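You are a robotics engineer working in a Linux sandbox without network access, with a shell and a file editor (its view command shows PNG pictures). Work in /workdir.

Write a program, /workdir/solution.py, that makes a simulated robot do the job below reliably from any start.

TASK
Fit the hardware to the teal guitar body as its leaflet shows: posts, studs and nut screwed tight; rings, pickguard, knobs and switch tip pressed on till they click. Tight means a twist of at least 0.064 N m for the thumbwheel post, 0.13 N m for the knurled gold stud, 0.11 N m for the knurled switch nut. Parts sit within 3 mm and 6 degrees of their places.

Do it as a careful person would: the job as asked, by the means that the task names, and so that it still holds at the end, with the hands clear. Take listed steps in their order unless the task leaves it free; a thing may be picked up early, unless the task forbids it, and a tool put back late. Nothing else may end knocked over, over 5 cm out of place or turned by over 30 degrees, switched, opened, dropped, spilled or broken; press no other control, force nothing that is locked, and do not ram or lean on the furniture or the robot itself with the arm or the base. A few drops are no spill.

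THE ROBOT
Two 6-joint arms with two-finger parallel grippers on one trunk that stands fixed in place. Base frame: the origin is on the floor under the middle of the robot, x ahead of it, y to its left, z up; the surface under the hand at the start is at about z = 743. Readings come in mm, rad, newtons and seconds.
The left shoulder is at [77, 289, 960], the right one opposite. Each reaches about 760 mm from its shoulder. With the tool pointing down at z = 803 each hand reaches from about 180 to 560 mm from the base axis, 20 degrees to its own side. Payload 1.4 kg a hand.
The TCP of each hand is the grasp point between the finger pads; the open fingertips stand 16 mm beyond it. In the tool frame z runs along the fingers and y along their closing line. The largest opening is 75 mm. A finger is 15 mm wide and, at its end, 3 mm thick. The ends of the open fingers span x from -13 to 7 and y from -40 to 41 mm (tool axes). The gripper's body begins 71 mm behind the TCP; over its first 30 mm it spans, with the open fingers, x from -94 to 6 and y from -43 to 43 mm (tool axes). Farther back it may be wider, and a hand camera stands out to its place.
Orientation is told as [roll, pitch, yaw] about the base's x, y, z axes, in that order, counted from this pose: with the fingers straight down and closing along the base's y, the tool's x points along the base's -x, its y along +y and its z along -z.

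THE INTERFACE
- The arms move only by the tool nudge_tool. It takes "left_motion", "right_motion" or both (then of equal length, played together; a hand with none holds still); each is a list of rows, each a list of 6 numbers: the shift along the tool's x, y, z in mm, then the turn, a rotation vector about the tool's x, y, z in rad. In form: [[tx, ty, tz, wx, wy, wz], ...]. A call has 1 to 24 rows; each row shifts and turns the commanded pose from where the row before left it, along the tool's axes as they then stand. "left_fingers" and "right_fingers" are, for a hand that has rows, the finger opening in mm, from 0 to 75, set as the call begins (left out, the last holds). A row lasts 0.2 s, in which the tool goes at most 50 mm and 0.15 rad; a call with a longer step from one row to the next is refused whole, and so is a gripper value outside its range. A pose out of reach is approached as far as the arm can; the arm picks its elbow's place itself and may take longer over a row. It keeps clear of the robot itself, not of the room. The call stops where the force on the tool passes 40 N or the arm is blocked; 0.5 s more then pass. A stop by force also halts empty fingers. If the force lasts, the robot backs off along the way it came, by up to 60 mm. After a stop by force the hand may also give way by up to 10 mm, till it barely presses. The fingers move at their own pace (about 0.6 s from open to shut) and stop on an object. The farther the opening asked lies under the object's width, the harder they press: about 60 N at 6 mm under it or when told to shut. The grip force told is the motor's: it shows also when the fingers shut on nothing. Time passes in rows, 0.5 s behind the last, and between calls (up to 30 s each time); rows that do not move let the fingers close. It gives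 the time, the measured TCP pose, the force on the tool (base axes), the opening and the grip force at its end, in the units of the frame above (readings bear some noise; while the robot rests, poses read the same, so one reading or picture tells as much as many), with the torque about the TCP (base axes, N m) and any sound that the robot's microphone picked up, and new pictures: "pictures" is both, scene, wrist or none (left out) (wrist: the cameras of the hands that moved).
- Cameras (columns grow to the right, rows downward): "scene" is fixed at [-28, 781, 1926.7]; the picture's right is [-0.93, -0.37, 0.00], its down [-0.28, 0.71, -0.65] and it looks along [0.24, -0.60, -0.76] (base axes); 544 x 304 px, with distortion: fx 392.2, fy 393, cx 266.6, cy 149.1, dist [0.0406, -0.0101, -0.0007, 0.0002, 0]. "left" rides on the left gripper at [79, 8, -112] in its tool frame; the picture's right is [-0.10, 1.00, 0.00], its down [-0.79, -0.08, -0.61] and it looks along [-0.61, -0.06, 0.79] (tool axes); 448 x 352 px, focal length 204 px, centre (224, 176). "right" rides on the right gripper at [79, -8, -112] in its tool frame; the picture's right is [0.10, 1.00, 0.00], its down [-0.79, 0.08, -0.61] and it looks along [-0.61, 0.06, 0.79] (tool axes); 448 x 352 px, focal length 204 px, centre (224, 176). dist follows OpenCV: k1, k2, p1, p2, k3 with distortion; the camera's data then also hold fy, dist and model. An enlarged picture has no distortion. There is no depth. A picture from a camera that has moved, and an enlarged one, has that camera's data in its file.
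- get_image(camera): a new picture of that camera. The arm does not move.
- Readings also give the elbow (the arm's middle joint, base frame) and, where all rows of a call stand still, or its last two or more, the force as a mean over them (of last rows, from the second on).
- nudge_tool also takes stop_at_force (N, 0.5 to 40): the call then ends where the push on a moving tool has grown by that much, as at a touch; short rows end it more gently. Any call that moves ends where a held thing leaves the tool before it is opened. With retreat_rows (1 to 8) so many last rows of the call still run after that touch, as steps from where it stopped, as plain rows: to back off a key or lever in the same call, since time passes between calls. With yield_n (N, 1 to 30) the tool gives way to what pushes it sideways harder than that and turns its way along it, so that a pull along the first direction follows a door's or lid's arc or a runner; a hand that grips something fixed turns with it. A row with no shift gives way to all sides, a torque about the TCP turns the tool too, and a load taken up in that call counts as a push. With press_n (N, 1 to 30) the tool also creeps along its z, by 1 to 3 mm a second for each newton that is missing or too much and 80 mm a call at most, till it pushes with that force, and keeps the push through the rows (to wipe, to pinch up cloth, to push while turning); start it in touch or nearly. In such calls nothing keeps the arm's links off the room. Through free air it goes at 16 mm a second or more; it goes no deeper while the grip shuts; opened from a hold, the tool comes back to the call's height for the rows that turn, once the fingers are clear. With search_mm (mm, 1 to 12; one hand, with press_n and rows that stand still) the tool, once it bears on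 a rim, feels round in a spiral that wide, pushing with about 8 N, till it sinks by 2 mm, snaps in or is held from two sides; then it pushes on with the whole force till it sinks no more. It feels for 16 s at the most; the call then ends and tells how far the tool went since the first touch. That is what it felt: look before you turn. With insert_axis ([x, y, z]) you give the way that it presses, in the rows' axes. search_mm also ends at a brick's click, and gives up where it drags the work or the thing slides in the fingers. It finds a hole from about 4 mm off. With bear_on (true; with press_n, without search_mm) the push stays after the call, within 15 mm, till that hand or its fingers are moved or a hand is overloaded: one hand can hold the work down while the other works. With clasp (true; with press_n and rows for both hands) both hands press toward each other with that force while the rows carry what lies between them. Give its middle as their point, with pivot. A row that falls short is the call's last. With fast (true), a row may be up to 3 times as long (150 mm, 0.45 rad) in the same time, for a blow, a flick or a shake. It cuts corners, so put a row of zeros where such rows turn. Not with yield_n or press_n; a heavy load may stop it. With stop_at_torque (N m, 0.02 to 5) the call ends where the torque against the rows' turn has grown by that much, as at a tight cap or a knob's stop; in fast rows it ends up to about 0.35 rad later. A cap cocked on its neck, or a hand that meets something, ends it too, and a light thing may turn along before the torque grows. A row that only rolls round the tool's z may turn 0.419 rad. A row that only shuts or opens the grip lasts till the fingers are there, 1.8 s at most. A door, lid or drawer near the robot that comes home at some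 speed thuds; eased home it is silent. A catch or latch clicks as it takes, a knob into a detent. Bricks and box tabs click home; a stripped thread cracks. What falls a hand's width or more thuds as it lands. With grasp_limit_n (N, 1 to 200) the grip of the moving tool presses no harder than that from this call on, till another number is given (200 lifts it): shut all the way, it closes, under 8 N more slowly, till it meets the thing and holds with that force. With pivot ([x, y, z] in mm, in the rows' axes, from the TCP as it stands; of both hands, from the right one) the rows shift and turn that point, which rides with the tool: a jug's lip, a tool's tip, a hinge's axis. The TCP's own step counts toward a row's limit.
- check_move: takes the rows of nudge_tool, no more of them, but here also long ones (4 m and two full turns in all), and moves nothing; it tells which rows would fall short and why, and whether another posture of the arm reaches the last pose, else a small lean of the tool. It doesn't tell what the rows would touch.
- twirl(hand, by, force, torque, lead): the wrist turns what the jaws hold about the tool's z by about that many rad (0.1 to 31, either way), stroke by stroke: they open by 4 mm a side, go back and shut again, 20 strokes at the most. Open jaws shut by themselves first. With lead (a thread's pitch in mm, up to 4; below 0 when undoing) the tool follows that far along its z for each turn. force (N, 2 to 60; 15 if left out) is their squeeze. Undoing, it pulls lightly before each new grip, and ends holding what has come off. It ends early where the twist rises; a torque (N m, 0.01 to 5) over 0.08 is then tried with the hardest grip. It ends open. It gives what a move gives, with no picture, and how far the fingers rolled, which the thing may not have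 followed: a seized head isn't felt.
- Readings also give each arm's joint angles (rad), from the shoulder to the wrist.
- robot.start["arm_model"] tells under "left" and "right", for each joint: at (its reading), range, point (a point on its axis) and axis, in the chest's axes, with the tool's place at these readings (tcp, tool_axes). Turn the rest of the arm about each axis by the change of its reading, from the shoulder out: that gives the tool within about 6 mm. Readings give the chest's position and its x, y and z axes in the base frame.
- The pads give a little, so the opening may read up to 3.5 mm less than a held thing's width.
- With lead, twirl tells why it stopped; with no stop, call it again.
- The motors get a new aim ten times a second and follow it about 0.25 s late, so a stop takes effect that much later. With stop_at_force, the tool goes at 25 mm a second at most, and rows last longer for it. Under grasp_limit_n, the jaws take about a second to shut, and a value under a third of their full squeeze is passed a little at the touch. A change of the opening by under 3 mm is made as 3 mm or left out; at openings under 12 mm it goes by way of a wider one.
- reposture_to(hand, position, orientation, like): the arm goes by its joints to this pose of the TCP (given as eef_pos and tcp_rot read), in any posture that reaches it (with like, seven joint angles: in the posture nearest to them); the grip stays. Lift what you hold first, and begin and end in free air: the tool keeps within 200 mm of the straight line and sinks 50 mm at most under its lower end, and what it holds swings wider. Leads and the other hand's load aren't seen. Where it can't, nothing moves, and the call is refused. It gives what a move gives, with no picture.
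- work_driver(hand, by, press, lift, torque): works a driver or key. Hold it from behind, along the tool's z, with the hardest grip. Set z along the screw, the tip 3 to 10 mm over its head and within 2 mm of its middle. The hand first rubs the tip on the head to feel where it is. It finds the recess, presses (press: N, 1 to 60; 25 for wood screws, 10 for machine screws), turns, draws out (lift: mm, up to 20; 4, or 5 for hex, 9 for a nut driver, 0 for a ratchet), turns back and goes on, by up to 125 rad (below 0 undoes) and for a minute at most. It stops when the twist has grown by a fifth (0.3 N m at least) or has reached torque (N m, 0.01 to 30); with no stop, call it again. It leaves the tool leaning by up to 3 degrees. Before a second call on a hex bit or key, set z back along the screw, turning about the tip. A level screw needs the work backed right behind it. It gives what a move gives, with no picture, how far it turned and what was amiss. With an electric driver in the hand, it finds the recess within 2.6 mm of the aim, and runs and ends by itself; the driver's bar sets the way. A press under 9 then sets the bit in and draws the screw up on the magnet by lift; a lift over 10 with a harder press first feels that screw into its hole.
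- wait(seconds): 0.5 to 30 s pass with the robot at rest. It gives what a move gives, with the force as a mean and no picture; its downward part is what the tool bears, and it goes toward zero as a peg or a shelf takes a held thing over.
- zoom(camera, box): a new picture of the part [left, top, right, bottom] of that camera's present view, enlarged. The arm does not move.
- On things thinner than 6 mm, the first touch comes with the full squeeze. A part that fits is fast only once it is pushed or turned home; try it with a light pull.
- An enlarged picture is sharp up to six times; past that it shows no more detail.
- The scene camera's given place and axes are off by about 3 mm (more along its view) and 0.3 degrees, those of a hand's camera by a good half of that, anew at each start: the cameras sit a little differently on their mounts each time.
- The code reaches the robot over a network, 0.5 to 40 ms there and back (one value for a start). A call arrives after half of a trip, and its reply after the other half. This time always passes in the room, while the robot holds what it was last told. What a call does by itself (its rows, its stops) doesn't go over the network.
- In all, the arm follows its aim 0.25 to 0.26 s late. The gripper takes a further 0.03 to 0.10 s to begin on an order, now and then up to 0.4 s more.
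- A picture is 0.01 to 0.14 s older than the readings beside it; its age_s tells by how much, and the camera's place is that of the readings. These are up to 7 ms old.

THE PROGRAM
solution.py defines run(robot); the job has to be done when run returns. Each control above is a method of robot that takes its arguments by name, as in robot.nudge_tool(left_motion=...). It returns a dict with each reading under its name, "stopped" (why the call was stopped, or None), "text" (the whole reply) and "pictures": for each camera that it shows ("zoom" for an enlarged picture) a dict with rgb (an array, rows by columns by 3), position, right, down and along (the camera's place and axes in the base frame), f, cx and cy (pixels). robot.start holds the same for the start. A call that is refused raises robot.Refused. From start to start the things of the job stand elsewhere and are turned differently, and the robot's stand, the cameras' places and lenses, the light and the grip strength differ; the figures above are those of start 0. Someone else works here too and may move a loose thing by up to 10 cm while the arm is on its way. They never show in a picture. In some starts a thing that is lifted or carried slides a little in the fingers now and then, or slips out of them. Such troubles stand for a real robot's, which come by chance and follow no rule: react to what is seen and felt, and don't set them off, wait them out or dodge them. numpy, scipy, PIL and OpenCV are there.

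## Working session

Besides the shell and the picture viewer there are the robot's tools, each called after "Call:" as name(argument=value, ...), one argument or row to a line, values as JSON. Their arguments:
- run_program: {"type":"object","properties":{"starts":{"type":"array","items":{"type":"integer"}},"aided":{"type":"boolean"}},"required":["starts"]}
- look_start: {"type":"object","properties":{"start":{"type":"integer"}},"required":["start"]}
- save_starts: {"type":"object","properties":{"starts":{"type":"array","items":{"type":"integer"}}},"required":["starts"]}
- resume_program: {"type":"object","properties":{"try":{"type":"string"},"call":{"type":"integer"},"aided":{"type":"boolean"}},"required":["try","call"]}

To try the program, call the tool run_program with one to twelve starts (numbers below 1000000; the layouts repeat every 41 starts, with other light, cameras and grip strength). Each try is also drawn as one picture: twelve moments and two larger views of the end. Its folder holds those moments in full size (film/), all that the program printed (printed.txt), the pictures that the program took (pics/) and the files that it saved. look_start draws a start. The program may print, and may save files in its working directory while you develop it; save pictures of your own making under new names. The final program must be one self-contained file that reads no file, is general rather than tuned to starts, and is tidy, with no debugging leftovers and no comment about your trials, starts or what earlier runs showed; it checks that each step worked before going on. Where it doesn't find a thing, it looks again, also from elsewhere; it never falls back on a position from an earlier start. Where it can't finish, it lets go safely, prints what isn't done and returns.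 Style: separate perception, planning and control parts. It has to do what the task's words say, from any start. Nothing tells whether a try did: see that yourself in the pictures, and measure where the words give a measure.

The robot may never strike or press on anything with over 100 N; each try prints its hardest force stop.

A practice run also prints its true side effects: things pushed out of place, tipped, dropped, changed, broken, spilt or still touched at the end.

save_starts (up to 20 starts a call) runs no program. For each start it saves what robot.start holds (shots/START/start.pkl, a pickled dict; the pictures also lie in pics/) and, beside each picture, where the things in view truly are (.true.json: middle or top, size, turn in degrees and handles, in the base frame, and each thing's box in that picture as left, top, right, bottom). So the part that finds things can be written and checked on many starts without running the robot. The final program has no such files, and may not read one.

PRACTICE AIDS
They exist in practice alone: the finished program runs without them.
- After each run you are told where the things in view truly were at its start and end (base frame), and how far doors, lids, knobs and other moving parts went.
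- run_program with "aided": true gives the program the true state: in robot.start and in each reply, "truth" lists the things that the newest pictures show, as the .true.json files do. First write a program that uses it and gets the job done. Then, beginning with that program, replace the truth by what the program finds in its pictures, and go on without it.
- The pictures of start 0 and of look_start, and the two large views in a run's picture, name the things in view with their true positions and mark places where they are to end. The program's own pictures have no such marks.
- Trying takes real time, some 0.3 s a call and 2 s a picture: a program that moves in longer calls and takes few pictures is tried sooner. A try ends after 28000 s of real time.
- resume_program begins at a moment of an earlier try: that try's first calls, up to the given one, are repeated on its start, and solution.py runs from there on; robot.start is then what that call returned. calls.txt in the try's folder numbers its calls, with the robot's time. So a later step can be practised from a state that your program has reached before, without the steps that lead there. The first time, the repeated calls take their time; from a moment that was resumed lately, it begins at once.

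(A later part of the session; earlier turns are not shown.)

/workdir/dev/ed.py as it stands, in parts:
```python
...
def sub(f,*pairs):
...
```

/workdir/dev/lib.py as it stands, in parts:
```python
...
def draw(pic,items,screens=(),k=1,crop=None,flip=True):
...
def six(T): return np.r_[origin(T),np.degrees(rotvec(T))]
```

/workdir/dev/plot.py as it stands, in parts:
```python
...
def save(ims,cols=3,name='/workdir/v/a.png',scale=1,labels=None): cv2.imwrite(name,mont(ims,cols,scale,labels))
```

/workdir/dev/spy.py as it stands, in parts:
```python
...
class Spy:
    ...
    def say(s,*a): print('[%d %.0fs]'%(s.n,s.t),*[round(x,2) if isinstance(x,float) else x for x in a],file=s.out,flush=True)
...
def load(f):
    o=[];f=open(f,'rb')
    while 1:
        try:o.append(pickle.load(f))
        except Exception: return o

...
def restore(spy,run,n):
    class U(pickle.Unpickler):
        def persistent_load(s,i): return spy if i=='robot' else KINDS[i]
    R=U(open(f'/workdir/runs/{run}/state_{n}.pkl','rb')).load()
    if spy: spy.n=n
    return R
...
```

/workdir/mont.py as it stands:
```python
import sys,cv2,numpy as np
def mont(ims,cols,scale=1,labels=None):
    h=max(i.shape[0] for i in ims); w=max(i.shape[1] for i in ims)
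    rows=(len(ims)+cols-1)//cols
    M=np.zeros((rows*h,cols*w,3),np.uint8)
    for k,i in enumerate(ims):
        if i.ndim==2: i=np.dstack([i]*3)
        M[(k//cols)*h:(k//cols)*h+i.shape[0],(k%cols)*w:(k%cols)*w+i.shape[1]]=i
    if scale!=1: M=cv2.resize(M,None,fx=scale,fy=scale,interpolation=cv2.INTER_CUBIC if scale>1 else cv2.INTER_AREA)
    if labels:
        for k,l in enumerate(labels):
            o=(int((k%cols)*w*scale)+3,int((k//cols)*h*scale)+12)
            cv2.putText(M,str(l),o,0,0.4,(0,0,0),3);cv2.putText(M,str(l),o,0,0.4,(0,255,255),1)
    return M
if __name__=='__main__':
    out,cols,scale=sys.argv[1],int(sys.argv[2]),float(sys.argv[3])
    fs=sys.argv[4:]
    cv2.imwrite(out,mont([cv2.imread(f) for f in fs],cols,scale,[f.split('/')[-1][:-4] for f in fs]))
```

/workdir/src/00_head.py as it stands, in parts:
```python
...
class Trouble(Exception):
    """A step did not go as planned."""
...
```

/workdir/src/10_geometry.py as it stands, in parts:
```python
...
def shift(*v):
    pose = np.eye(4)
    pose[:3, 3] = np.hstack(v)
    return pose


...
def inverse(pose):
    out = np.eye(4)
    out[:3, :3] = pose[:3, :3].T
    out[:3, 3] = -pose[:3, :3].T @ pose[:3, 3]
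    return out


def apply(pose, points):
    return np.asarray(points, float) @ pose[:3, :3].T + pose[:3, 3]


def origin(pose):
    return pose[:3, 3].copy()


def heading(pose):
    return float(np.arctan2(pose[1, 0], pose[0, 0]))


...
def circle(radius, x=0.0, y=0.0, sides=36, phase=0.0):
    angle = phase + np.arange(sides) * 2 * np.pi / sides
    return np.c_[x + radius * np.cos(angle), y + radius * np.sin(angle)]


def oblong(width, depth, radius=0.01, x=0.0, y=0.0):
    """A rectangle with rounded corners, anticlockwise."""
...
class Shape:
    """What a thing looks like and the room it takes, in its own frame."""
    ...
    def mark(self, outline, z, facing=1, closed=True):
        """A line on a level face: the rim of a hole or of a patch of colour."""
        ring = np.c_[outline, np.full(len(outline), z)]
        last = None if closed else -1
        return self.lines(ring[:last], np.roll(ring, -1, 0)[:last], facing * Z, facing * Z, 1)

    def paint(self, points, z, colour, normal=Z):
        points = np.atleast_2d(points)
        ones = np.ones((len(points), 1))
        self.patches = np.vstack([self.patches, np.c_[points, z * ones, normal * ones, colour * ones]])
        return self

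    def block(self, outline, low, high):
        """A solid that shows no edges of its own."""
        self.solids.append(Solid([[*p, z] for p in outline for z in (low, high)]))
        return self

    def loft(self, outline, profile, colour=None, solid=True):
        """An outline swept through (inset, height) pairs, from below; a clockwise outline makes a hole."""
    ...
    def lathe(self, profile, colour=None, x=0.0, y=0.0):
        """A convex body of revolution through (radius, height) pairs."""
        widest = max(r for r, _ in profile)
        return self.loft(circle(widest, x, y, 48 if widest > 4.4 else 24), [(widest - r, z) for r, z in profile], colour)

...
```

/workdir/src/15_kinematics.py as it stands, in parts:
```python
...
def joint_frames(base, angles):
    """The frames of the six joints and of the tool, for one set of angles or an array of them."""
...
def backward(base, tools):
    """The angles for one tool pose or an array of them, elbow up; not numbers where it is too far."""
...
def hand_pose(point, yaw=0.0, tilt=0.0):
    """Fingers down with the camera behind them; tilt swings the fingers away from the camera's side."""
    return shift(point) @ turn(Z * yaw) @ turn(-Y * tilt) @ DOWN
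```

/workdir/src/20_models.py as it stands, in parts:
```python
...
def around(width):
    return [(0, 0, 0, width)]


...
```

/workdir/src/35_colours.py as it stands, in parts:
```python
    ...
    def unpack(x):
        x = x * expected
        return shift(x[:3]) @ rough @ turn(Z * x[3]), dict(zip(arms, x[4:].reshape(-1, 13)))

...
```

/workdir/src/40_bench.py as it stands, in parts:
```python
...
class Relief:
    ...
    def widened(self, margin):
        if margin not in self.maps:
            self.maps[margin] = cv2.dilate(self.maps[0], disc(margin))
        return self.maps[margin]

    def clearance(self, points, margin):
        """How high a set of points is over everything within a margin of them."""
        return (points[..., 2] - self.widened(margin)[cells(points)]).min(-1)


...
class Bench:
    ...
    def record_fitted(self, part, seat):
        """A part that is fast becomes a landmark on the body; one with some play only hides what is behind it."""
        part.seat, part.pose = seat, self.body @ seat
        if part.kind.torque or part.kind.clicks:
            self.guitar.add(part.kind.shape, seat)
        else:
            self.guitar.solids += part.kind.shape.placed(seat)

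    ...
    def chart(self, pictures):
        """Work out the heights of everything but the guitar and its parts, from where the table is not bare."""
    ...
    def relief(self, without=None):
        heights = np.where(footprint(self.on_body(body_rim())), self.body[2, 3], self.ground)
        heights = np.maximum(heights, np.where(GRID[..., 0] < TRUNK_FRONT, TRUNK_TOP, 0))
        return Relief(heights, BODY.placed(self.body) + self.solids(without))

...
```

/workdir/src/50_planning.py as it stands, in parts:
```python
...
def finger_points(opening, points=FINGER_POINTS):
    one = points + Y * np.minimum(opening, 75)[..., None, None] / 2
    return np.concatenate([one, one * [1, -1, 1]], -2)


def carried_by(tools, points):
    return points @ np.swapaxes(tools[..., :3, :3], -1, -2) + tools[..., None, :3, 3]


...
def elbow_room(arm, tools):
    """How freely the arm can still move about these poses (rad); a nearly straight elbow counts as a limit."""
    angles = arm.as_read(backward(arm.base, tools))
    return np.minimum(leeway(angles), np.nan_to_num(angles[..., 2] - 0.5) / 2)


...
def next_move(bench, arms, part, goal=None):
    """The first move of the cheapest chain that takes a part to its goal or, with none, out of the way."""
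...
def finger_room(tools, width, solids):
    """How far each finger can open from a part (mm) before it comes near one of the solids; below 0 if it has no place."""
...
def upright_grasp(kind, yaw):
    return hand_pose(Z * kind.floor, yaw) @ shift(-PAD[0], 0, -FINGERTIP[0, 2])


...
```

```bash
cd /workdir; cat dev/head.txt dev/lib.py dev/spy.py dev/steps.py dev/ed.py dev/m.sh dev/show.py; cat solution.py
```

```text
import sys; sys.path.insert(0,'/workdir/dev')
from spy import *
import traceback
def run(robot):
    robot=Spy(robot)
    try: work(robot)
    except Exception: say("".join(l for l in traceback.format_exc().splitlines(1) if not l.startswith("    ")))
    finally: robot.done()
import glob,sys,os
for _f in sorted(glob.glob(os.environ.get('SRC','/workdir/src')+'/*.py')):
    exec(compile(open(_f).read(),_f,'exec'),globals())
import pickle,time,json
np.set_printoptions(precision=2,suppress=True,linewidth=200)
cv2.setNumThreads(1)
def topic(p):
    c=np.eye(4);c[:3,:3]=Rotation.from_matrix(np.stack([p['right'],p['down'],p['along']],1)).as_matrix();c[:3,3]=p['position']
    return Picture(p['rgb'],p['f'],(p['cx'],p['cy']),c)
def draw(pic,items,screens=(),k=1,crop=None,flip=True):
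    im=cv2.resize(pic.rgb[...,::-1],None,fx=k,fy=k,interpolation=cv2.INTER_CUBIC)
    U=[]
    for n,(sh,pose) in enumerate(items):
        P,T,S=sh.outline_from(pose,pic.eye,[*screens,*pic.hand],pic.shows)
        if not len(P): continue
        a=pic.project(P-T*S[:,None]*.25)*k-.5;b=pic.project(P+T*S[:,None]*.25)*k-.5;U.append(a)
        for u,v in zip(a,b): cv2.line(im,tuple(map(int,u*16)),tuple(map(int,v*16)),[(0,0,255),(255,0,255),(255,0,0)][n%3],1,cv2.LINE_AA,4)
    if crop and U:
        c=(U[0].min(0)+U[0].max(0))/2;im=cv2.getRectSubPix(im,crop,(float(int(c[0])),float(int(c[1]))))
    return np.ascontiguousarray(im[::-1,::-1] if flip else im)
SPY=None
def say(*a):
    a=[round(float(x),2) if isinstance(x,(float,np.floating)) else x for x in a]
    SPY.say(*a) if SPY else print(*a)
def pack(p): return (cv2.imencode('.jpg',p.rgb[...,::-1],[1,97,cv2.IMWRITE_JPEG_SAMPLING_FACTOR,0x111111])[1],p.f,p.centre,p.camera,[s.corners for s in p.hand])
def unpack(t): return Picture(np.ascontiguousarray(cv2.imdecode(t[0],1)[...,::-1]),*t[1:4],[Solid(c) for c in t[4]])
def keep(tag,p,**kw):
    if SPY: pickle.dump(dict(tag=tag,n=SPY.n,pic=pack(p),**kw),SPY.pics);SPY.pics.flush()
KINDS={k.name:k for k,_ in STEPS}
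def six(T): return np.r_[origin(T),np.degrees(rotvec(T))]
"""dev wrapper: logs calls and pictures of the run into its folder"""
import lib
from lib import *
class Spy:
    def __init__(s,robot):
        s._r=robot;s.start=robot.start;s.Refused=robot.Refused;s.n=0;s.T={};s.t0=time.time();s.last=robot.start;s.t=0;s.truth=robot.start.get('truth')
        s.out=open('notes.txt','w');s.calls=open('calls.pkl','wb');s.pics=open('pics.pkl','wb');s.np=0;lib.SPY=s
    def say(s,*a): print('[%d %.0fs]'%(s.n,s.t),*[round(x,2) if isinstance(x,float) else x for x in a],file=s.out,flush=True)
    def __getattr__(s,name):
        def call(**kw):
            t=time.time();s.n+=1
            try: r=getattr(s._r,name)(**kw)
            except s.Refused as e: s.say('REFUSED',name,e);raise
            dt=time.time()-t;e=s.T.setdefault(name,[0,0]);e[0]+=1;e[1]+=dt;s.last=r;s.t=r.get('t',s.t);s.truth=r.get('truth') or s.truth
            pickle.dump((s.n,name,kw,dt,{k:v for k,v in r.items() if k not in('pictures','text')}),s.calls)
            odd={k:v for k,v in r.items() if not k.startswith(('left_','right_','chest')) and k not in('t','text','pictures','truth','taken') and 'joints allow' not in k and 'f, cx' not in k and v is not None}
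            if odd and name!='check_move': s.say('   >>',name,odd)
            return r
        return call
    def done(s):
        s.say('real %.0f cpu %.0f'%(time.time()-s.t0,time.process_time()),{k:(v[0],round(v[1])) for k,v in s.T.items()});s.calls.close();s.pics.close()
def load(f):
    o=[];f=open(f,'rb')
    while 1:
        try:o.append(pickle.load(f))
        except Exception: return o

class _P(pickle.Pickler):
    def persistent_id(s,o): return 'robot' if isinstance(o,Spy) else o.name if isinstance(o,Kind) else None
def checkpoint(R,tag):
    _P(open(f'state_{lib.SPY.n}.pkl','wb')).dump(R);say('CHECKPOINT',tag,lib.SPY.n)
def restore(spy,run,n):
    class U(pickle.Unpickler):
        def persistent_load(s,i): return spy if i=='robot' else KINDS[i]
    R=U(open(f'/workdir/runs/{run}/state_{n}.pkl','rb')).load()
    if spy: spy.n=n
    return R
def truth(name): return [(t['centre'],t.get('tilt'),t.get('yaw'),t['foot_top_z']) for t in lib.SPY.truth or [] if name in t['name']]
from spy import *
SEEN=set();NOSCREW=[]
def finish(R,h,seat):
    b=R.bench;kind=h.kind;part=h.part
    if kind.torque and kind not in NOSCREW:
        h.screw(seat);checkpoint(R,'tight '+kind.name);h.let_go();h.look(seat,2);say(truth(kind.name.split()[-1]))
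    if kind.name not in SEEN:
        SEEN.add(kind.name);a=h.arm;y0=np.arctan2(*(part.middle-a.base)[1::-1]);keepp=part.pose,b.body
        for dy in (-1.7,0,1.7)[::1 if h.yaw()<y0 else -1]:
            try: R.travel(a,within_reach(a,hand_pose(part.middle,y0+dy)@shift(10,0,0),48),75);say('VIEW');h.look(seat,2.5)
            except Trouble as e: say(e);part.pose=keepp[0];b.move_body(keepp[1])
    b.record_fitted(part,seat@shift(Z*(inverse(b.body@seat)@part.pose)[2,3]));checkpoint(R,'done '+kind.name)
def place(R,h,seat):
    kind=h.kind;h.insert(seat);h.look(seat)
    for F in (4,10,16,22,28) if kind.clicks else (4,): h.press(seat,F)
    h.let_go();h.look(seat,2);say(truth(kind.name.split()[-1]));R.h=h;R.seat=seat;checkpoint(R,'in '+kind.name);finish(R,h,seat)
def steps(R,I):
    b=R.bench
    for i,(kind,seat) in [(i,STEPS[i]) for i in I]:
        part=next(p for p in b.parts if p.kind is kind and p.seat is None);say('=====',i,kind.name)
        for _ in range(4):
            m=next_move(b,R.arms,part,b.body@seat);h=Hand(R,m.arm,part);h.approach(m.grasp)
            m2=next_move(b,R.arms,part,b.body@seat)
            if m2.arm is not m.arm or length(rotvec(inverse(m.grasp)@m2.grasp))>.3: h=Hand(R,m2.arm,part);h.approach(m2.grasp)
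            m=m2;h.take(m.grasp,m.width)
            if m.last: break
            h.put_down(m.target)
        seat=h.bring(seat);R.h=h;R.seat=seat;checkpoint(R,'over '+kind.name);place(R,h,seat)
import glob
def sub(f,*pairs):
    p=glob.glob(f'/workdir/src/{f}*')[0] if '/' not in f else f;s=open(p).read()
    for a,b in zip(pairs[::2],pairs[1::2]):
        if isinstance(a,tuple):
            i=s.index(a[0]);j=s.index(a[1],i+1) if a[1] else len(s);s=s[:i]+b+s[j:]
        else:
            assert s.count(a)==1,(s.count(a),a);s=s.replace(a,b)
    open(p,'w').write(s)
#!/bin/bash
# m.sh run include-regex [from] [to] [width]
cat /workdir/runs/$1/notes.txt | awk -v a=${3:-0} -v b=${4:-99999} '{n=substr($1,2)+0; if(substr($1,1,1)=="[")m=n; if(m>=a&&m<=b)print}' | grep -E "$2" | sed -E 's/ +/ /g; s/\[ /[/g; s/([0-9]\.[0-9])[0-9]/\1/g; s/\.0\b//g' | cut -c1-${5:-150}
"""show.py run from to tags [n] [size]"""
from spy import *; from plot import *
run,a,b,tags=sys.argv[1:5];N=int(sys.argv[5]) if len(sys.argv)>5 else 12;W=int(sys.argv[6]) if len(sys.argv)>6 else 300
D=[d for d in load(glob.glob(f'/workdir/runs/{run}*')[0]+'/pics.pkl') if int(a)<=d['n']<=int(b) and (tags=='all' or d['tag'] in tags.split(','))] if '_' not in run else [d for d in load(f'/workdir/runs/{run}/pics.pkl') if int(a)<=d['n']<=int(b) and (tags=='all' or d['tag'] in tags.split(','))]
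if len(D)>N: D=[D[i] for i in np.linspace(0,len(D)-1,N).round().astype(int)]
ims=[]
for d in D:
    p=unpack(d['pic']);it=[]
    if 'kind' in d and d.get('pose') is not None:
        sh=KINDS[d['kind']].shape;r=sh.radius*1.1+9;p=p.toward(apply(d['pose'],sh.middle),r,2*r/W);it=[(sh,d['pose'])]
    elif d['tag']=='body': it=[(BODY,d['pose'])]
    ims.append(draw(p,[] if os.environ.get('RAW') else it,k=W/p.size[0]))
save(ims,max(1,min(len(ims),1500//W)),labels=['%d %s'%(d['n'],d['tag']) for d in D])
import sys; sys.path.insert(0,'/workdir/dev')
from spy import *
import traceback
def run(robot):
    robot=Spy(robot)
    try: work(robot)
    except Exception: say("".join(l for l in traceback.format_exc().splitlines(1) if not l.startswith("    ")))
    finally: robot.done()
from steps import *
def work(robot):
    R=Robot(robot);S=Surveyor(R);S.calibrate();S.look_over();checkpoint(R,'surveyed');say('missing',[p.kind.name for p in R.bench.missing])
    st=int(os.getcwd().split('start')[-1]);NOSCREW.append(POST)
    steps(R,{4:[2,3],5:[0,1,5],10:[6,7,9,10],13:[13,15,12],16:[17,18,19],18:[8,11,12],19:[19,14,16]}[st])
```

View /workdir/start0/pics/000_scene.png

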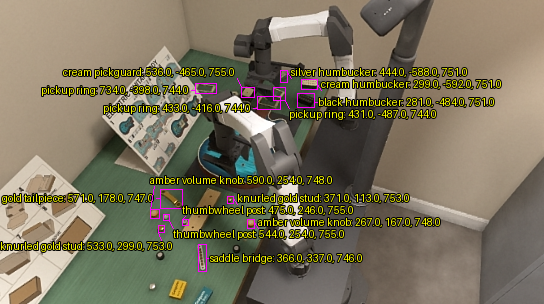

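```bash
cd /workdir; ls runs v; ls runs/021_start4; bash dev/m.sh 021_start4 "CHECK|Trace|Troub|File|pressed" | head -40; cat dev/d27.py dev/d42.py dev/plot.py
```

```text
runs:
002_start0
003_start1
004_start1
005_start1
006_start1
007_start1
008_start1
009_start2
009_start4
010_start1
010_start2
010_start4
011_start1
011_start11
011_start15
011_start2
011_start3
011_start7
012_start1
013_start1
014_start1
015_start1
016_start1
017_start1
018_start1
019_start1
020_start1
021_start10
021_start13
021_start16
021_start18
021_start19
021_start4
021_start5

v:
a.png
b.png
calls.pkl
calls.txt
film
film.png
notes.txt
pics
pics.pkl
printed.txt
solution.py
state_103.pkl
state_119.pkl
state_146.pkl
state_155.pkl
state_170.pkl
state_193.pkl
[103 91s] CHECKPOINT surveyed 103
[119 137s] CHECKPOINT over tailpiece 119
[139 149s] pressed 4 [0.8 -0.4 6.9] [] [0.4 -0.1 0.2 -0 -0.1 -0]
[146 154s] CHECKPOINT in tailpiece 146
[155 166s] CHECKPOINT done tailpiece 155
[170 187s] CHECKPOINT over gold stud 170
[186 196s] pressed 4 [0.7 -1.1 6.8] [] [0.1 0.5 5.3 0 0 -0.1]
[193 201s] CHECKPOINT in gold stud 193
[193 201s] Traceback (most recent call last):
 File "solution.py", line 6, in run
 File "solution.py", line 13, in work
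 File "/workdir/dev/steps.py", line 28, in steps
 File "/workdir/dev/steps.py", line 16, in place
 File "/workdir/dev/steps.py", line 6, in finish
 File "/workdir/src/80_skills.py", line 170, in screw
 File "/workdir/src/50_planning.py", line 235, in turning_range
lib.Trouble: the left hand has no room to turn the gold stud
from spy import *; from plot import *
class FA:
    def __init__(s,side): s.side=side;s.sign=1 if side=='left' else -1;s.base=np.array([60,300.*s.sign,959.9]);s.mount=camera_mount(s.sign)
    def as_read(s,q): return q
ims=[];print(len(FINGER_POINTS),len(BULK_POINTS))
for st in map(int,sys.argv[2:]):
    D=[d for d in load(f'../runs/011_start{st}/pics.pkl') if d['tag']=='survey'];P=[unpack(d['pic']) for d in D];b=Bench(D[0]['G']);t=time.time()
    mat=footprint(b.on_body(oblong(420,290,x=-38)))
    def wanted(Q): return ~mat[cells(Q)]&(apply(inverse(b.body),Q)[...,0]<500)&(Q[...,0]>150)&(Q[...,0]<830)
    F=[f for p in P for f in search(list(KINDS.values()),p,b.table,wanted)];import lib;s0=lib.say;lib.say=lambda*a:0;assign(b.parts,F,.72);lib.say=s0;print(st,time.time()-t,[p.kind.name for p in b.missing])
    if b.missing:
        F+=[f for p in P for f in search({q.kind for q in b.missing},p,b.table,wanted,b.solids(),True)]
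        assign(b.missing,[f for f in F if not any(q.pose is not None and overlap(f,q) for q in b.parts)],.5);print(time.time()-t,[p.kind.name for p in b.missing])
    t=time.time();b.chart(P);h=b.relief().widened(0)-b.table;print('chart',time.time()-t)
    im=cv2.applyColorMap(np.uint8(np.clip(h*3,0,255)),cv2.COLORMAP_TURBO)
    for s in b.free_spots(b.parts[-1]): cv2.circle(im,tuple(int(v) for v in cells(s)[::-1]),2,(255,255,255),-1)
    ims.append(np.ascontiguousarray(im[:50:-1,-60:60:-1]));arms=[FA('left'),FA('right')]
    for part,(k,seat) in zip(b.parts,STEPS):
        t=time.time()
        if part.pose is not None:
            L=[];lib.say=lambda*a:L.append(a)
            try: next_move(b,arms,part,b.body@seat)
            except Trouble as e: print(e)
            lib.say=s0
            if L and L[0][5]>4: say(*L[0],time.time()-t)
        b.record_fitted(part,seat)
save(ims,1,name=sys.argv[1])
from spy import *; from plot import *
C=load('../runs/021_start10/calls.pkl');n,name,kw,dt,r=C[-1]
print({k:v for k,v in r.items() if k!='truth' and not k.startswith(('left','chest'))},len(kw['right_motion']))
print(np.array(kw['right_motion'])[[0,5,10,14,16,18,19,20]])
ims=[]
for st,n in ((10,216),(16,102)):
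    R=restore(None,f'021_start{st}',n);b=R.bench;h=b.relief().widened(0)-b.table
    im=cv2.applyColorMap(np.uint8(np.clip(h*3,0,255)),cv2.COLORMAP_TURBO)
    if st==10:
        a=R.right;a.absorb(r);print(a.angles)
        for s in apply(a.tool,np.vstack([BULK_POINTS,finger_points(75)])): cv2.circle(im,tuple(int(v) for v in cells(s)[::-1]),0,(255,255,255),-1)
    ims.append(np.ascontiguousarray(im[:50:-1,-160:60:-1]))
save(ims,2)
import numpy as np,cv2,sys
sys.path.insert(0,'/workdir')
from mont import mont
COL=[(200,0,0),(0,0,220),(0,150,0),(0,150,200),(180,0,180),(120,120,0),(0,0,0)]
def plot(series,title='',W=500,H=220,dots=False):
    im=np.full((H,W,3),255,np.uint8)
    S=[(np.arange(len(s)),np.array(s,float)) if not isinstance(s,tuple) else (np.array(s[0],float),np.array(s[1],float)) for s in series]
    x0=min(np.nanmin(s[0]) for s in S);x1=max(np.nanmax(s[0]) for s in S)+1e-9;y0=min(np.nanmin(s[1]) for s in S);y1=max(np.nanmax(s[1]) for s in S)+1e-9
    X=lambda x:(45+(x-x0)/(x1-x0)*(W-55)); Y=lambda y:(H-18-(y-y0)/(y1-y0)*(H-36))
    for v in np.linspace(y0,y1,5):
        cv2.line(im,(45,int(Y(v))),(W,int(Y(v))),(225,225,225));cv2.putText(im,'%.4g'%v,(0,int(Y(v))+3),0,.33,(0,0,0))
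    for v in np.linspace(x0,x1,5): cv2.putText(im,'%.4g'%v,(int(X(v))-22,H-4),0,.33,(0,0,0))
    for k,(x,y) in enumerate(S):
        m=np.isfinite(y);P=np.stack([X(x[m]),Y(y[m])],1).astype(np.int32)
        if dots:
            for p in P: cv2.circle(im,tuple(map(int,p)),2,COL[k%7],-1)
        else: cv2.polylines(im,[P],False,COL[k%7],1,cv2.LINE_AA)
    cv2.putText(im,title,(60,12),0,.4,(0,0,0))
    return im
def save(ims,cols=3,name='/workdir/v/a.png',scale=1,labels=None): cv2.imwrite(name,mont(ims,cols,scale,labels))
```

```bash
cd /workdir/dev; cp -r ../src ../src_bak1; cat > e.py <<'EOF'
from ed import sub
sub('20',
("def tip_shape","def tailpiece_shape"),'''def tip_shape():
    s = Shape().lathe([(5.22, 0), (5.22, 14.7), (4.65, 16.9), (3.0, 18.7)], CREAM)
    return s.paint(circle(1, sides=4), 18.7, CREAM)


''',
("def tailpiece_shape","def finger_solids"),'''def tailpiece_shape():
    s = Shape().loft(oblong(17.2, 60.0, 2), [(0, 0), (0, 11.5), (0.3, 12.7), (1.1, 13.6), (2.4, 14.0)], GOLD)
    for y in (-41, 41):
        s.lathe([(11, 0), (11, 6.8)], None, 0, y).mark(circle(6.6, 0, y), 6.8).paint(circle(9, 0, y, 6), 6.8, GOLD)
    return s.paint([(0, y) for y in range(-24, 25, 6)], 14.0, GOLD)


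def bridge_shape():
    s = Shape().loft(oblong(14.1, 88.1, 6.9), [(0, 0), (0, 9.0)])
    for y in (-37, 37):
        s.mark(circle(2.65, 0, y, 24), 9.0).paint(circle(5, 0, y, 6), 9.0, STEEL)
    for y in 5.2 * np.arange(-5, 6, 2):
        s.loft(oblong(7.7, 8.6, y=y), [(0, 9.0), (0, 9.3)]).block(oblong(3, 8.6, y=y), 9.0, 11.5).paint((0, y), 12, GOLD)
    return s


def humbucker_shape(colour):
    s = Shape(1.5).loft(oblong(36.9, 68.9, 3.0), [(0, 0), (0, 2.0)])
    if colour == STEEL:
        s.loft(oblong(36.9, 68.85, 2.6), [(0, 3.2), (0, 20.5), (0.3, 21.5), (1.0, 22.2), (2.1, 22.5)])
    else:
        s.loft(oblong(35.0, 67.0, 6.0), [(0, 2.0), (0, 20.0)], BLACK)
        for x in (-9.5, 9.5):
            s.loft(oblong(18.16, 69.1, 8.2, x), [(0, 20.0), (0, 22.6)])
    for x in (-9.4, 9.4):
        for k in range(-5, 6, 2):
            s.mark(circle(2.46, x, k * 5.08, 12), 23)
        s.paint([(x, k * 5.08) for k in range(-4, 5, 2)] * 2, 22.6, colour)
    return s


def ring_shape():
    s = Shape(1.5).loft(oblong(46.15, 90.1, 3.1), [(0, 0), (0, 8.0)], solid=False)
    s.loft(oblong(38.3, 70.25, 2.0)[::-1], [(0, 0), (0, 8.0)], solid=False)
    for sign in (-1, 1):
        s.block(oblong(4, 86, x=21 * sign), 0, 8.0).block(oblong(42, 10, y=40 * sign), 0, 8.0)
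        s.paint([(21 * sign, y) for y in range(-30, 31, 12)] + [(x, 40 * sign) for x in (-10, 0, 10)], 8.0, CREAM)
    return s


def pickguard_shape():
    rim = np.array([(-59.97, -15.97), (-57.25, -18.66), (-34.76, -22.26), (44.15, -14.19), (47.04, -11.46),
                    (60.13, 8.33), (56.92, 18.42), (53.84, 20.48), (-55.86, 20.19), (-58.34, 17.09)])
    s = Shape(1.5).mark(rim, 2.7).block(rim, 0, 2.7)
    for x in (-36, 36):
        s.mark(circle(2.35, x, 0, 24), 2.7)
    return s.paint([(x, y) for x in range(-48, 50, 19) for y in (-8, 12)], 2.7, CREAM)


''',
'[12.2], 5.7, [70','[12.2], 6.0, [70',
'around(69), 14.5, [13.0]','around(69), 13.5, [12.0]',
'1.8, [9.6], clicks=True','1.8, [10.6], 1.25, clicks=True',
'0.0, [6.0], clicks=True','0.0, [6.0], 1.25, clicks=True',
'3.0, [11.0], 0, [90, 180]','3.0, [11.0], 1.25, [90, 180]',
'around(10.1), 4.0, [12.0], 0,','around(10.5), 4.0, [12.0], 1.25,',
'(kind, [place], -13)','(kind, [place], -12)')
EOF
python e.py; cat > d50.py <<'EOF'
from spy import *
R=restore(None,'021_start4',193);h=R.h;arm=h.arm;bench=R.bench;part=h.part
print(six(inverse(bench.body)@part.pose),[six(inverse(bench.body)@p.pose) for p in bench.parts if p.seat is not None], np.degrees(heading(bench.body)))
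place, width = shift(origin(part.pose)), part.kind.grips[0][3]
yaws = np.arctan2(*(part.middle - arm.base)[1::-1]) + np.arange(2.2, -2.2, -0.09)
print(np.degrees(yaws-heading(bench.body)).round())
for fl in (17,19,21):
  for sink in (0,3,6):
    part.kind.floor=fl
    tools = np.array([shift(-Z*sink)@place @ upright_grasp(part.kind, yaw) for yaw in yaws])
    room = finger_room(shift(-1.5 * Z) @ tools, width, bench.around(part, part.middle, 20))
    print(fl,sink,room)
print(elbow_room(arm, tools), bench.relief(part).clearance(carried_by(tools, BULK_POINTS), 12))
EOF
python d50.py; bash m.sh 021_start4 "centre|at |\(\[" 139 193 400 | tail -12
```

```text
[-150.03   41.39   -2.37   -0.01   -1.11   74.53] [array([-150.  ,   -0.  ,    1.55,    0.  ,   -0.  , -180.  ])] -90.69543234191507
[177. 172. 166. 161. 156. 151. 146. 141. 136. 130. 125. 120. 115. 110. 105.  99.  94.  89.  84.  79.  74.  68.  63.  58.  53.  48.  43.  38.  32.  27.  22.  17.  12.   7.   1.  -4.  -9. -14. -19.
 -24. -29. -35. -40. -45. -50. -55. -60. -66. -71.]
17 0 [-0.5 -0.5 -0.5 -0.5 -0.5 -0.5 -0.5 -0.5 -0.5 -0.5 -0.5  8.   8.   8.   8.   8.   8.   8.   8.   8.   8.   8.   8.   0.5 -0.5 -0.5 -0.5 -0.5 -0.5 -0.5 -0.5 -0.5 -0.5 -0.5 -0.5 -0.5 -0.5 -0.5 -0.5
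 -0.5 -0.5 -0.5 -0.5 -0.5 -0.5 -0.5 -0.5  8.   8. ]
17 3 [-0.5 -0.5 -0.5 -0.5 -0.5 -0.5 -0.5 -0.5 -0.5 -0.5 -0.5  8.   8.   8.   8.   8.   8.   8.   8.   8.   8.   8.   8.  -0.5 -0.5 -0.5 -0.5 -0.5 -0.5 -0.5 -0.5 -0.5 -0.5 -0.5 -0.5 -0.5 -0.5 -0.5 -0.5
 -0.5 -0.5 -0.5 -0.5 -0.5 -0.5 -0.5 -0.5 -0.5 -0.5]
17 6 [-0.5 -0.5 -0.5 -0.5 -0.5 -0.5 -0.5 -0.5 -0.5 -0.5 -0.5 -0.5 -0.5 -0.5 -0.5 -0.5 -0.5 -0.5 -0.5 -0.5 -0.5 -0.5 -0.5 -0.5 -0.5 -0.5 -0.5 -0.5 -0.5 -0.5 -0.5 -0.5 -0.5 -0.5 -0.5 -0.5 -0.5 -0.5 -0.5
 -0.5 -0.5 -0.5 -0.5 -0.5 -0.5 -0.5 -0.5 -0.5 -0.5]
19 0 [-0.5 -0.5 -0.5 -0.5 -0.5 -0.5 -0.5 -0.5 -0.5  0.   8.   8.   8.   8.   8.   8.   8.   8.   8.   8.   8.   8.   8.   8.   0.5 -0.5 -0.5 -0.5 -0.5 -0.5 -0.5 -0.5 -0.5 -0.5 -0.5 -0.5 -0.5 -0.5 -0.5
 -0.5 -0.5 -0.5 -0.5  0.   1.   8.   8.   8.   8. ]
19 3 [-0.5 -0.5 -0.5 -0.5 -0.5 -0.5 -0.5 -0.5 -0.5 -0.5 -0.5  8.   8.   8.   8.   8.   8.   8.   8.   8.   8.   8.   8.   0.5 -0.5 -0.5 -0.5 -0.5 -0.5 -0.5 -0.5 -0.5 -0.5 -0.5 -0.5 -0.5 -0.5 -0.5 -0.5
 -0.5 -0.5 -0.5 -0.5 -0.5 -0.5 -0.5 -0.5 -0.5  8. ]
19 6 [-0.5 -0.5 -0.5 -0.5 -0.5 -0.5 -0.5 -0.5 -0.5 -0.5 -0.5  8.   8.   8.   8.   8.   8.   8.   8.   8.   8.   8.   8.  -0.5 -0.5 -0.5 -0.5 -0.5 -0.5 -0.5 -0.5 -0.5 -0.5 -0.5 -0.5 -0.5 -0.5 -0.5 -0.5
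 -0.5 -0.5 -0.5 -0.5 -0.5 -0.5 -0.5 -0.5 -0.5 -0.5]
21 0 [8. 8. 8. 8. 8. 8. 8. 8. 8. 8. 8. 8. 8. 8. 8. 8. 8. 8. 8. 8. 8. 8. 8. 8. 8. 8. 8. 8. 8. 8. 8. 8. 8. 8. 8. 8. 8. 8. 8. 8. 8. 8. 8. 8. 8. 8. 8. 8. 8.]
21 3 [-0.5 -0.5 -0.5 -0.5 -0.5 -0.5 -0.5 -0.5 -0.5 -0.5  0.   8.   8.   8.   8.   8.   8.   8.   8.   8.   8.   8.   8.   8.  -0.5 -0.5 -0.5 -0.5 -0.5 -0.5 -0.5 -0.5 -0.5 -0.5 -0.5 -0.5 -0.5 -0.5 -0.5
 -0.5 -0.5 -0.5 -0.5 -0.5 -0.5  0.   8.   8.   8. ]
21 6 [-0.5 -0.5 -0.5 -0.5 -0.5 -0.5 -0.5 -0.5 -0.5 -0.5 -0.5  8.   8.   8.   8.   8.   8.   8.   8.   8.   8.   8.   8.   0.  -0.5 -0.5 -0.5 -0.5 -0.5 -0.5 -0.5 -0.5 -0.5 -0.5 -0.5 -0.5 -0.5 -0.5 -0.5
 -0.5 -0.5 -0.5 -0.5 -0.5 -0.5 -0.5 -0.5 -0.5 -0.5]
[-0.1  -0.    0.09  0.14  0.12  0.09  0.05  0.   -0.08 -1.   -1.   -1.   -1.   -1.   -1.   -1.   -1.   -1.   -1.   -1.   -1.   -1.   -1.   -1.   -1.   -1.   -1.   -1.   -1.   -1.   -1.   -1.   -1.
 -1.   -1.   -1.   -1.   -1.   -1.   -1.   -1.   -0.06  0.01  0.05  0.09  0.12  0.15  0.13  0.04] [66.55 66.55 66.55 66.55 66.55 66.55 66.55 66.55 66.55 66.55 66.55 66.55 66.55 66.55 66.55 66.55 66.55 66.55 74.38 74.38 74.38 74.38 74.38 74.38 74.38 74.38 74.38 66.55 66.55 66.55 66.55 66.55 66.55
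 66.55 66.55 66.55 66.55 66.55 74.38 74.38 74.38 72.42 72.42 72.42 66.55 66.55 66.55 66.55 66.55]
[146 154s] [([420, -26, 792], 0, 90, [785, 799])]
[149 157s] at [0.2 -0 0.7 0.3 -1 0.3] F [0.2 -0 0.1 ] open 74.6
[152 162s] at [0.2 -0.2 0.5 0 0.3 -0] F [-2.4 2.5 -0.3] open 74.6
[155 166s] at [0.5 -0.7 1.5 -1 0.4 0.4] F [3 -2.6 -0] open 74.6
[170 187s] at [1.6 0.7 25.1 -0.1 -0.4 -0] F [0.3 -0.3 0.8] open 17.4
[173 188s] at [-1 1.9 14.4 0.2 0 -0] F [0.5 -0.8 0.2] open 17.4
[179 191s] at [0.4 -0.3 14.3 -0.3 -0.4 -0.6 ] F [3.5 -2.1 0.2] open 17.4
[182 193s] at [0.5 -0.1 6.9 0 0.3 -0.4] F [-1. -0.7 -0.4] open 17.4
[185 194s] at [0.5 -0.1 6.9 0 0.3 -0.3] F [3.5 -2.9 -1.4] open 17.4
[189 197s] at [0.1 0.2 6.9 -0.4 -0.4 -0.5] F [-0.2 1. 0.1] open 17.4
[193 201s] at [0.3 0.1 6.6 -0.6 -0.8 -0.4] F [-0.8 -0.3 -0.8] open 35.2
[193 201s] [([392, 362, 753], 0, 88, [740, 766]), ([461, -26, 795], 0, 51, [782, 808])]
```

```bash
cd /workdir/dev; python - <<'EOF'
import json,glob
f=sorted(glob.glob('/workdir/shots/16/pics/*.true.json'))
N={}
for g in f:
    d=json.load(open(g))
    for t in (d if isinstance(d,list) else d.get('things',d)):
        N[(t['name'],tuple(t.get('centre',t.get('top',[]))))]=t
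for k,t in sorted(N.items()): print(k,t.get('size'),t.get('yaw'),t.get('tilt'))
EOF
for s in 10 13 18; do bash m.sh 021_start$s "pressed|heard|=====" | cut -c1-110 | grep -B2 -A1 -E "heard" | head -14; done
```

```text
('amber volume knob', (320.0, 403.0, 748.0)) [25.0, 25.0, 16.0] -131.0 0
('amber volume knob', (508.0, 357.0, 748.0)) [25.0, 25.0, 16.0] -130.0 0
('black humbucker', (275.0, -497.0, 751.0)) [37.0, 69.0, 23.0] 168.0 0
('cream humbucker', (436.0, -504.0, 751.0)) [37.0, 69.0, 23.0] -176.0 0
('cream pickguard', (539.0, -398.0, 755.0)) [119.0, 42.0, 3.0] -87.0 0
('gold tailpiece', (562.0, 290.0, 747.0)) [22.0, 104.0, 14.0] 0.0 0
('knurled gold stud', (502.0, 221.0, 753.0)) [19.0, 19.0, 26.0] 144.0 0
('knurled gold stud', (615.0, 262.0, 753.0)) [19.0, 19.0, 26.0] -28.0 0
('pickup ring', (384.0, -393.0, 744.0)) [46.0, 90.0, 8.0] 65.0 0
('pickup ring', (411.0, -313.0, 744.0)) [46.0, 90.0, 8.0] -88.0 0
('pickup ring', (646.0, -443.0, 744.0)) [46.0, 90.0, 8.0] -79.0 0
('round switch plate', (684.0, -297.0, 741.0)) [34.0, 34.0, 3.0] 106.0 0
('saddle bridge', (742.0, 247.0, 746.0)) [14.0, 88.0, 12.0] -29.0 0
('silver humbucker', (273.0, -388.0, 751.0)) [37.0, 69.0, 23.0] -159.0 0
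('thumbwheel post', (265.0, 436.0, 755.0)) [17.0, 17.0, 30.0] 176.0 0
('thumbwheel post', (378.0, 384.0, 755.0)) [17.0, 17.0, 30.0] -40.0 0
[131 143s] pressed 4 [0 -1 6.6] [] [-0.5 0.5 1. 0.3 0 -0]
[135 146s] pressed 10 [0.4 -1.1 11.4] [] [-0.4 0.1 0.8 0.3 0 -0]
[139 150s] >> nudge_tool {'heard': 'snap'}
[139 150s] pressed 16 [-0.9 0.5 16.1] ['snap'] [-1.1 0.2 -0.3 0.2 0.3 -0.1]
[207 216s] pressed 10 [0 0.2 12.2] [] [0.2 1 -0.2 0 -0.1 -0. ]
[211 220s] pressed 16 [0.8 0.1 15.6 ] [] [0.3 2.7 -1.2 0.4 -0.1 0.1]
[215 223s] >> nudge_tool {'heard': 'snap'}
[215 223s] pressed 22 [0.4 0.5 20.3] ['snap'] [-0.1 6.1 -5.1 1 -0.1 0.1]
--
[307 297s] pressed 10 [-0.9 -0.3 11.4] ['snap'] [0.1 -0.8 2.2 -0.3 0.3 0]
[311 300s] pressed 16 [-0.1 0.1 15] ['snap'] [-0.2 -1.1 1.7 -0.3 0.4 0.1]
[315 304s] >> nudge_tool {'heard': 'snap'}
[315 304s] pressed 22 [-0.1 0.5 19.6] ['snap', 'snap'] [0.1 -1.8 0.2 -0.4 0.5 0]
```

```bash
cd /workdir/dev; cat > d51.py <<'EOF'
from spy import *; from plot import *
D=[d for d in load('../runs/021_start16/pics.pkl') if d['tag']=='survey']
ims=[draw(unpack(D[i]['pic']),[],k=.8) for i in (1,5)]
save(ims,1)
EOF
python d51.py
```

```text
(no output)
```

View /workdir/v/a.png

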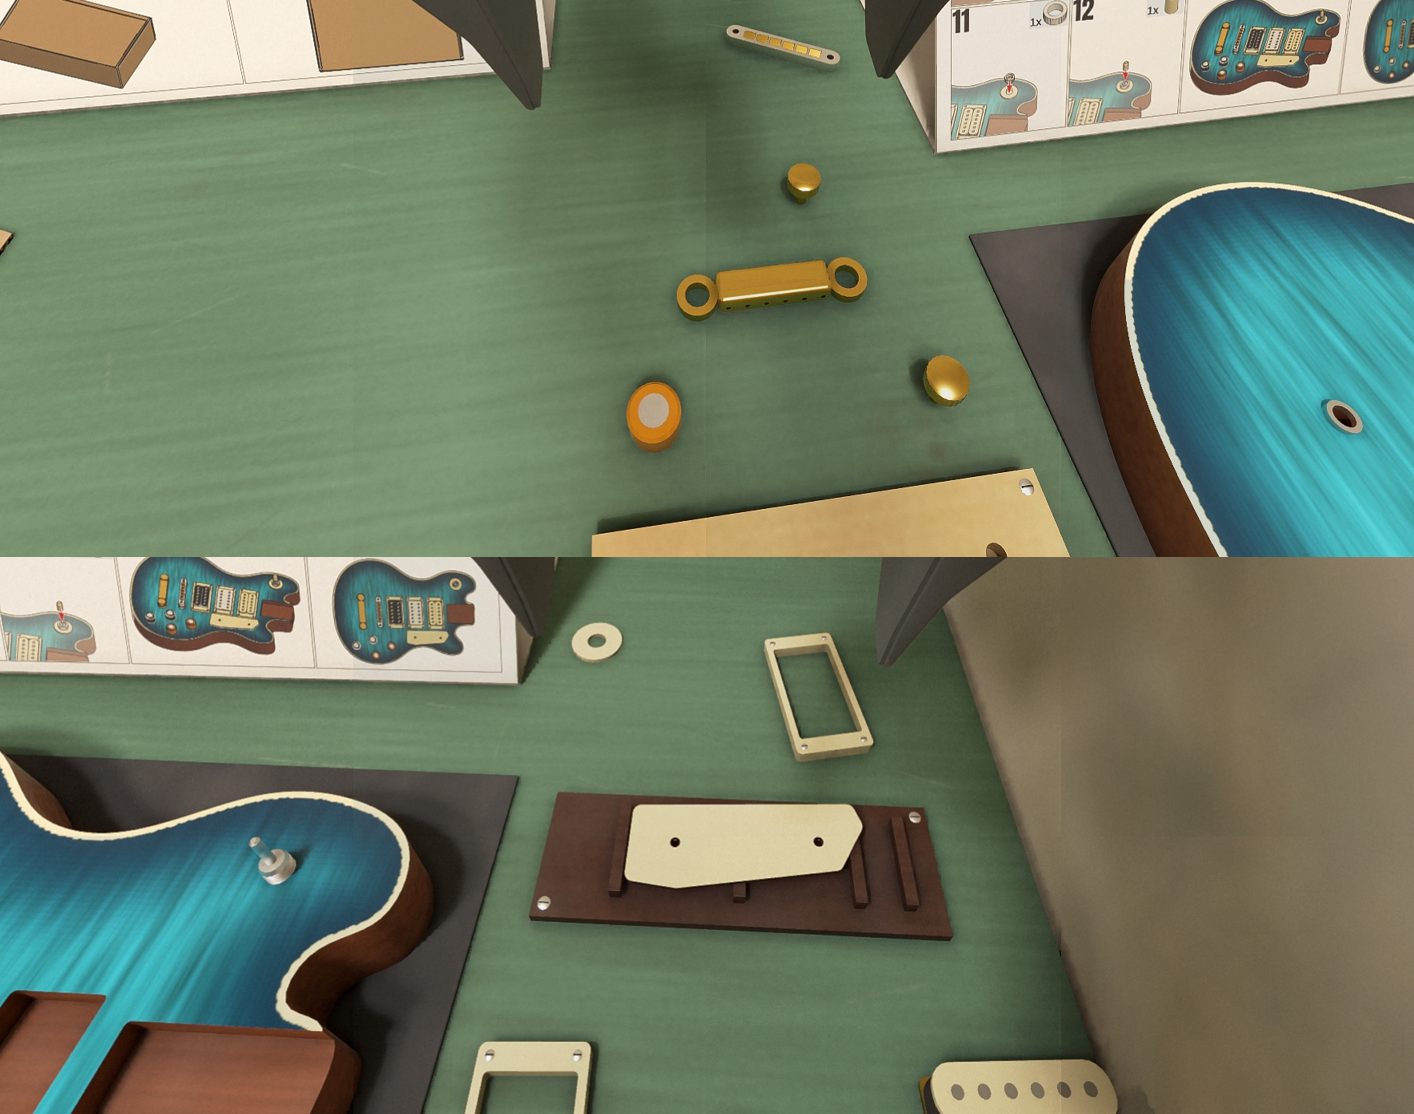

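```bash
cd /workdir/dev; cat > e.py <<'EOF'
from ed import sub
sub('50',
'''for y in (-25, 25)]))])
''','''for y in (-25, 25)]))])
WRIST_POINTS = np.array([(x, y, z) for x in (-92, -30, 34) for y in (-33, 33) for z in (42, 106)]
                        + [(x, y, z) for x in (-34, 34) for y in (-45, 45) for z in (-36, 42)], float)
''',
'''def tilt_of(''','''def bulk_points(arm, tools):
    """Points on the hand, its camera and the wrist, for tool poses that are within reach."""
    wrists = joint_frames(arm.base, np.nan_to_num(backward(arm.base, tools)))[3]
    return np.concatenate([carried_by(tools, BULK_POINTS), carried_by(wrists, WRIST_POINTS)], -2)


def tilt_of(''',
"bulk = carried_by(tools[possible], BULK_POINTS)","bulk = bulk_points(arm, tools[possible])",
'''    points = np.vstack([finger_points(opening), BULK_POINTS, load])
''','',
'''        for margin in (12, 4, 0):
            lift = np.maximum(16 - relief.clearance(carried_by(tools, points), margin), 0)
''','''        points = np.concatenate([carried_by(tools, np.vstack([finger_points(opening), load])), bulk_points(arm, tools)], 1)
        for margin in (12, 4, 0):
            lift = np.maximum(16 - np.minimum(relief.clearance(points, margin), points[..., 2].min(1) - LOWEST_WAY), 0)
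''',
"MOVE_COST = 4.0 ","LOWEST_WAY = BODY_LEVEL - 25        # things that are not charted may be so high\nMOVE_COST = 4.0 ",
'''        good &= relief.clearance(carried_by(tools, np.vstack([finger_points(75), BULK_POINTS])), 24) > 20
''','''        good &= relief.clearance(np.concatenate([carried_by(tools, finger_points(75)), bulk_points(arm, tools)], 1), 24) > 20
''',
("def upright_grasp",None),'''def turning_grasp(kind, yaw, tilt):
    hand = hand_pose(0 * Z, yaw, tilt) @ shift(-PAD)
    return shift(Z * (kind.floor - apply(hand, FINGERTIP)[:, 2].min())) @ hand


class Sweep:
    """The widest turn, clockwise from a first yaw of the hand to a last, that an arm can give a part in its thread."""

    def __init__(self, arm, tilt, bench, part, relief):
        yaws = np.arctan2(*(part.middle - arm.base)[1::-1]) + np.arange(2.2, -2.2, -0.045)
        tools = np.array([shift(origin(part.pose)) @ turning_grasp(part.kind, yaw, tilt) for yaw in yaws])
        room = finger_room(shift(-1.5 * Z) @ tools, part.kind.grips[0][3], bench.around(part, part.middle, 20))
        good = (room >= 3) & (elbow_room(arm, tools) > 0.12) & (relief.clearance(bulk_points(arm, tools), 12) > 7)
        run = max((run[good[run]] for run in np.split(np.arange(len(yaws)), np.flatnonzero(~good))), key=len)
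        self.arm, self.tilt = arm, tilt
        self.first, self.last, self.gap = (yaws[run[0]], yaws[run[-1]], room[run].min()) if len(run) else (0, 0, 0)


def best_sweep(arms, tilts, bench, part):
    relief = bench.relief(part)
    sweep = max((Sweep(arm, tilt, bench, part, relief) for arm in arms for tilt in tilts),
                key=lambda s: (s.first - s.last) * (1 - s.tilt) * (1.1 if s.arm is arms[0] else 1))
    if sweep.first - sweep.last < 0.25:
        raise Trouble(f"the hands have no room to turn the {part.kind.name}")
    return sweep
''')
sub('40','''        self.ground = self.table + np.select([before_table, tall, things], [0, TALL, heights], 0)
''','''        set_back = GRID[..., 0] - np.maximum.accumulate(np.where(tall, -TALL, GRID[..., 0]))
        leaning = np.where(GRID[..., 1] > self.body[1, 3] - 250, np.minimum(CLUTTER_HEIGHT + STAND_SLOPE * set_back, TALL), TALL)
        self.ground = self.table + np.select([before_table, tall, things], [0, leaning, heights], 0)
''',"MAT = oblong","STAND_SLOPE = 2.0     # the leaflets' stands, behind the body and to its left, lean back\nMAT = oblong")
EOF
python e.py; cat > d52.py <<'EOF'
from spy import *; from plot import *
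ims=[]
for st,n in ((4,103),(5,104),(10,103),(13,103),(16,102),(18,103),(19,103)):
    R=restore(None,f'021_start{st}',n);b=R.bench
    P=[unpack(d['pic']) for d in load(f'../runs/021_start{st}/pics.pkl') if d['tag']=='survey'];b.chart(P)
    h=b.relief().widened(0)-b.table;im=cv2.applyColorMap(np.uint8(np.clip(np.sqrt(np.abs(h))*14,0,255)),cv2.COLORMAP_TURBO);ims.append(np.ascontiguousarray(im[:50:-1,-60:60:-1]))
    print(st,origin(b.body),np.degrees(heading(b.body)));s0=lib.say
    for part,(k,seat) in zip(b.parts,STEPS):
        t=time.time();L=[];lib.say=lambda*a:L.append(a)
        try: next_move(b,R.arms,part,b.body@seat)
        except Trouble as e: print(e)
        lib.say=s0
        if L and L[0][5]>6.5: say(*L[0][1:16],time.time()-t)
        if k.torque:
            part.pose=b.body@seat;t=time.time();s=best_sweep(R.arms,(0,.15,.3,.45),b,part);print('   ',k.name[-4:],s.arm.side,s.tilt,round(s.first-s.last,2),s.gap,round(time.time()-t,2),end='\n' if k is NUT else '')
        b.record_fitted(part,seat)
save([ims[2],ims[4]],2)
EOF
python d52.py
```

```text
4 [ 413.81 -182.91  786.27] -91.07249038183032
    post right 0 4.0 8.0 0.78    post right 0 4.05 8.0 0.66    stud right 0.15 1.03 8.0 7.01    stud left 0.15 0.72 8.0 6.63cream humbucker n 103 total 11.91 pick 3.56 put 2.38 right tilt 0.66 0.61 from [ 260.95 -605.21  754.23] 0.42
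pickup ring n 67 total 13.34 pick 3.89 put 2.76 right tilt 0.55 0.52 from [ 381.33 -599.91  746.11] 0.6
the hands have no way to move the amber knob
amber knob n 79 total inf pick inf put inf left tilt 3.14 3.14 from [758.4  113.24 743.83] 0.83
switch plate n 69 total 8.87 pick 2.23 put 1.95 right tilt 0.72 0.7 from [ 632.96 -570.99  746.23] 0.77Traceback (most recent call last):
  File "/workdir/dev/d52.py", line 15, in <module>
    part.pose=b.body@seat;t=time.time();s=best_sweep(R.arms,(0,.15,.3,.45),b,part);print('   ',k.name[-4:],s.arm.side,s.tilt,round(s.first-s.last,2),s.gap,round(time.time()-t,2),end='\n' if k is NUT else '')
                                          ~~~~~~~~~~^^^^^^^^^^^^^^^^^^^^^^^^^^^^^^
  File "/workdir/src/50_planning.py", line 253, in best_sweep
    raise Trouble(f"the hands have no room to turn the {part.kind.name}")
lib.Trouble: the hands have no room to turn the switch nut
```

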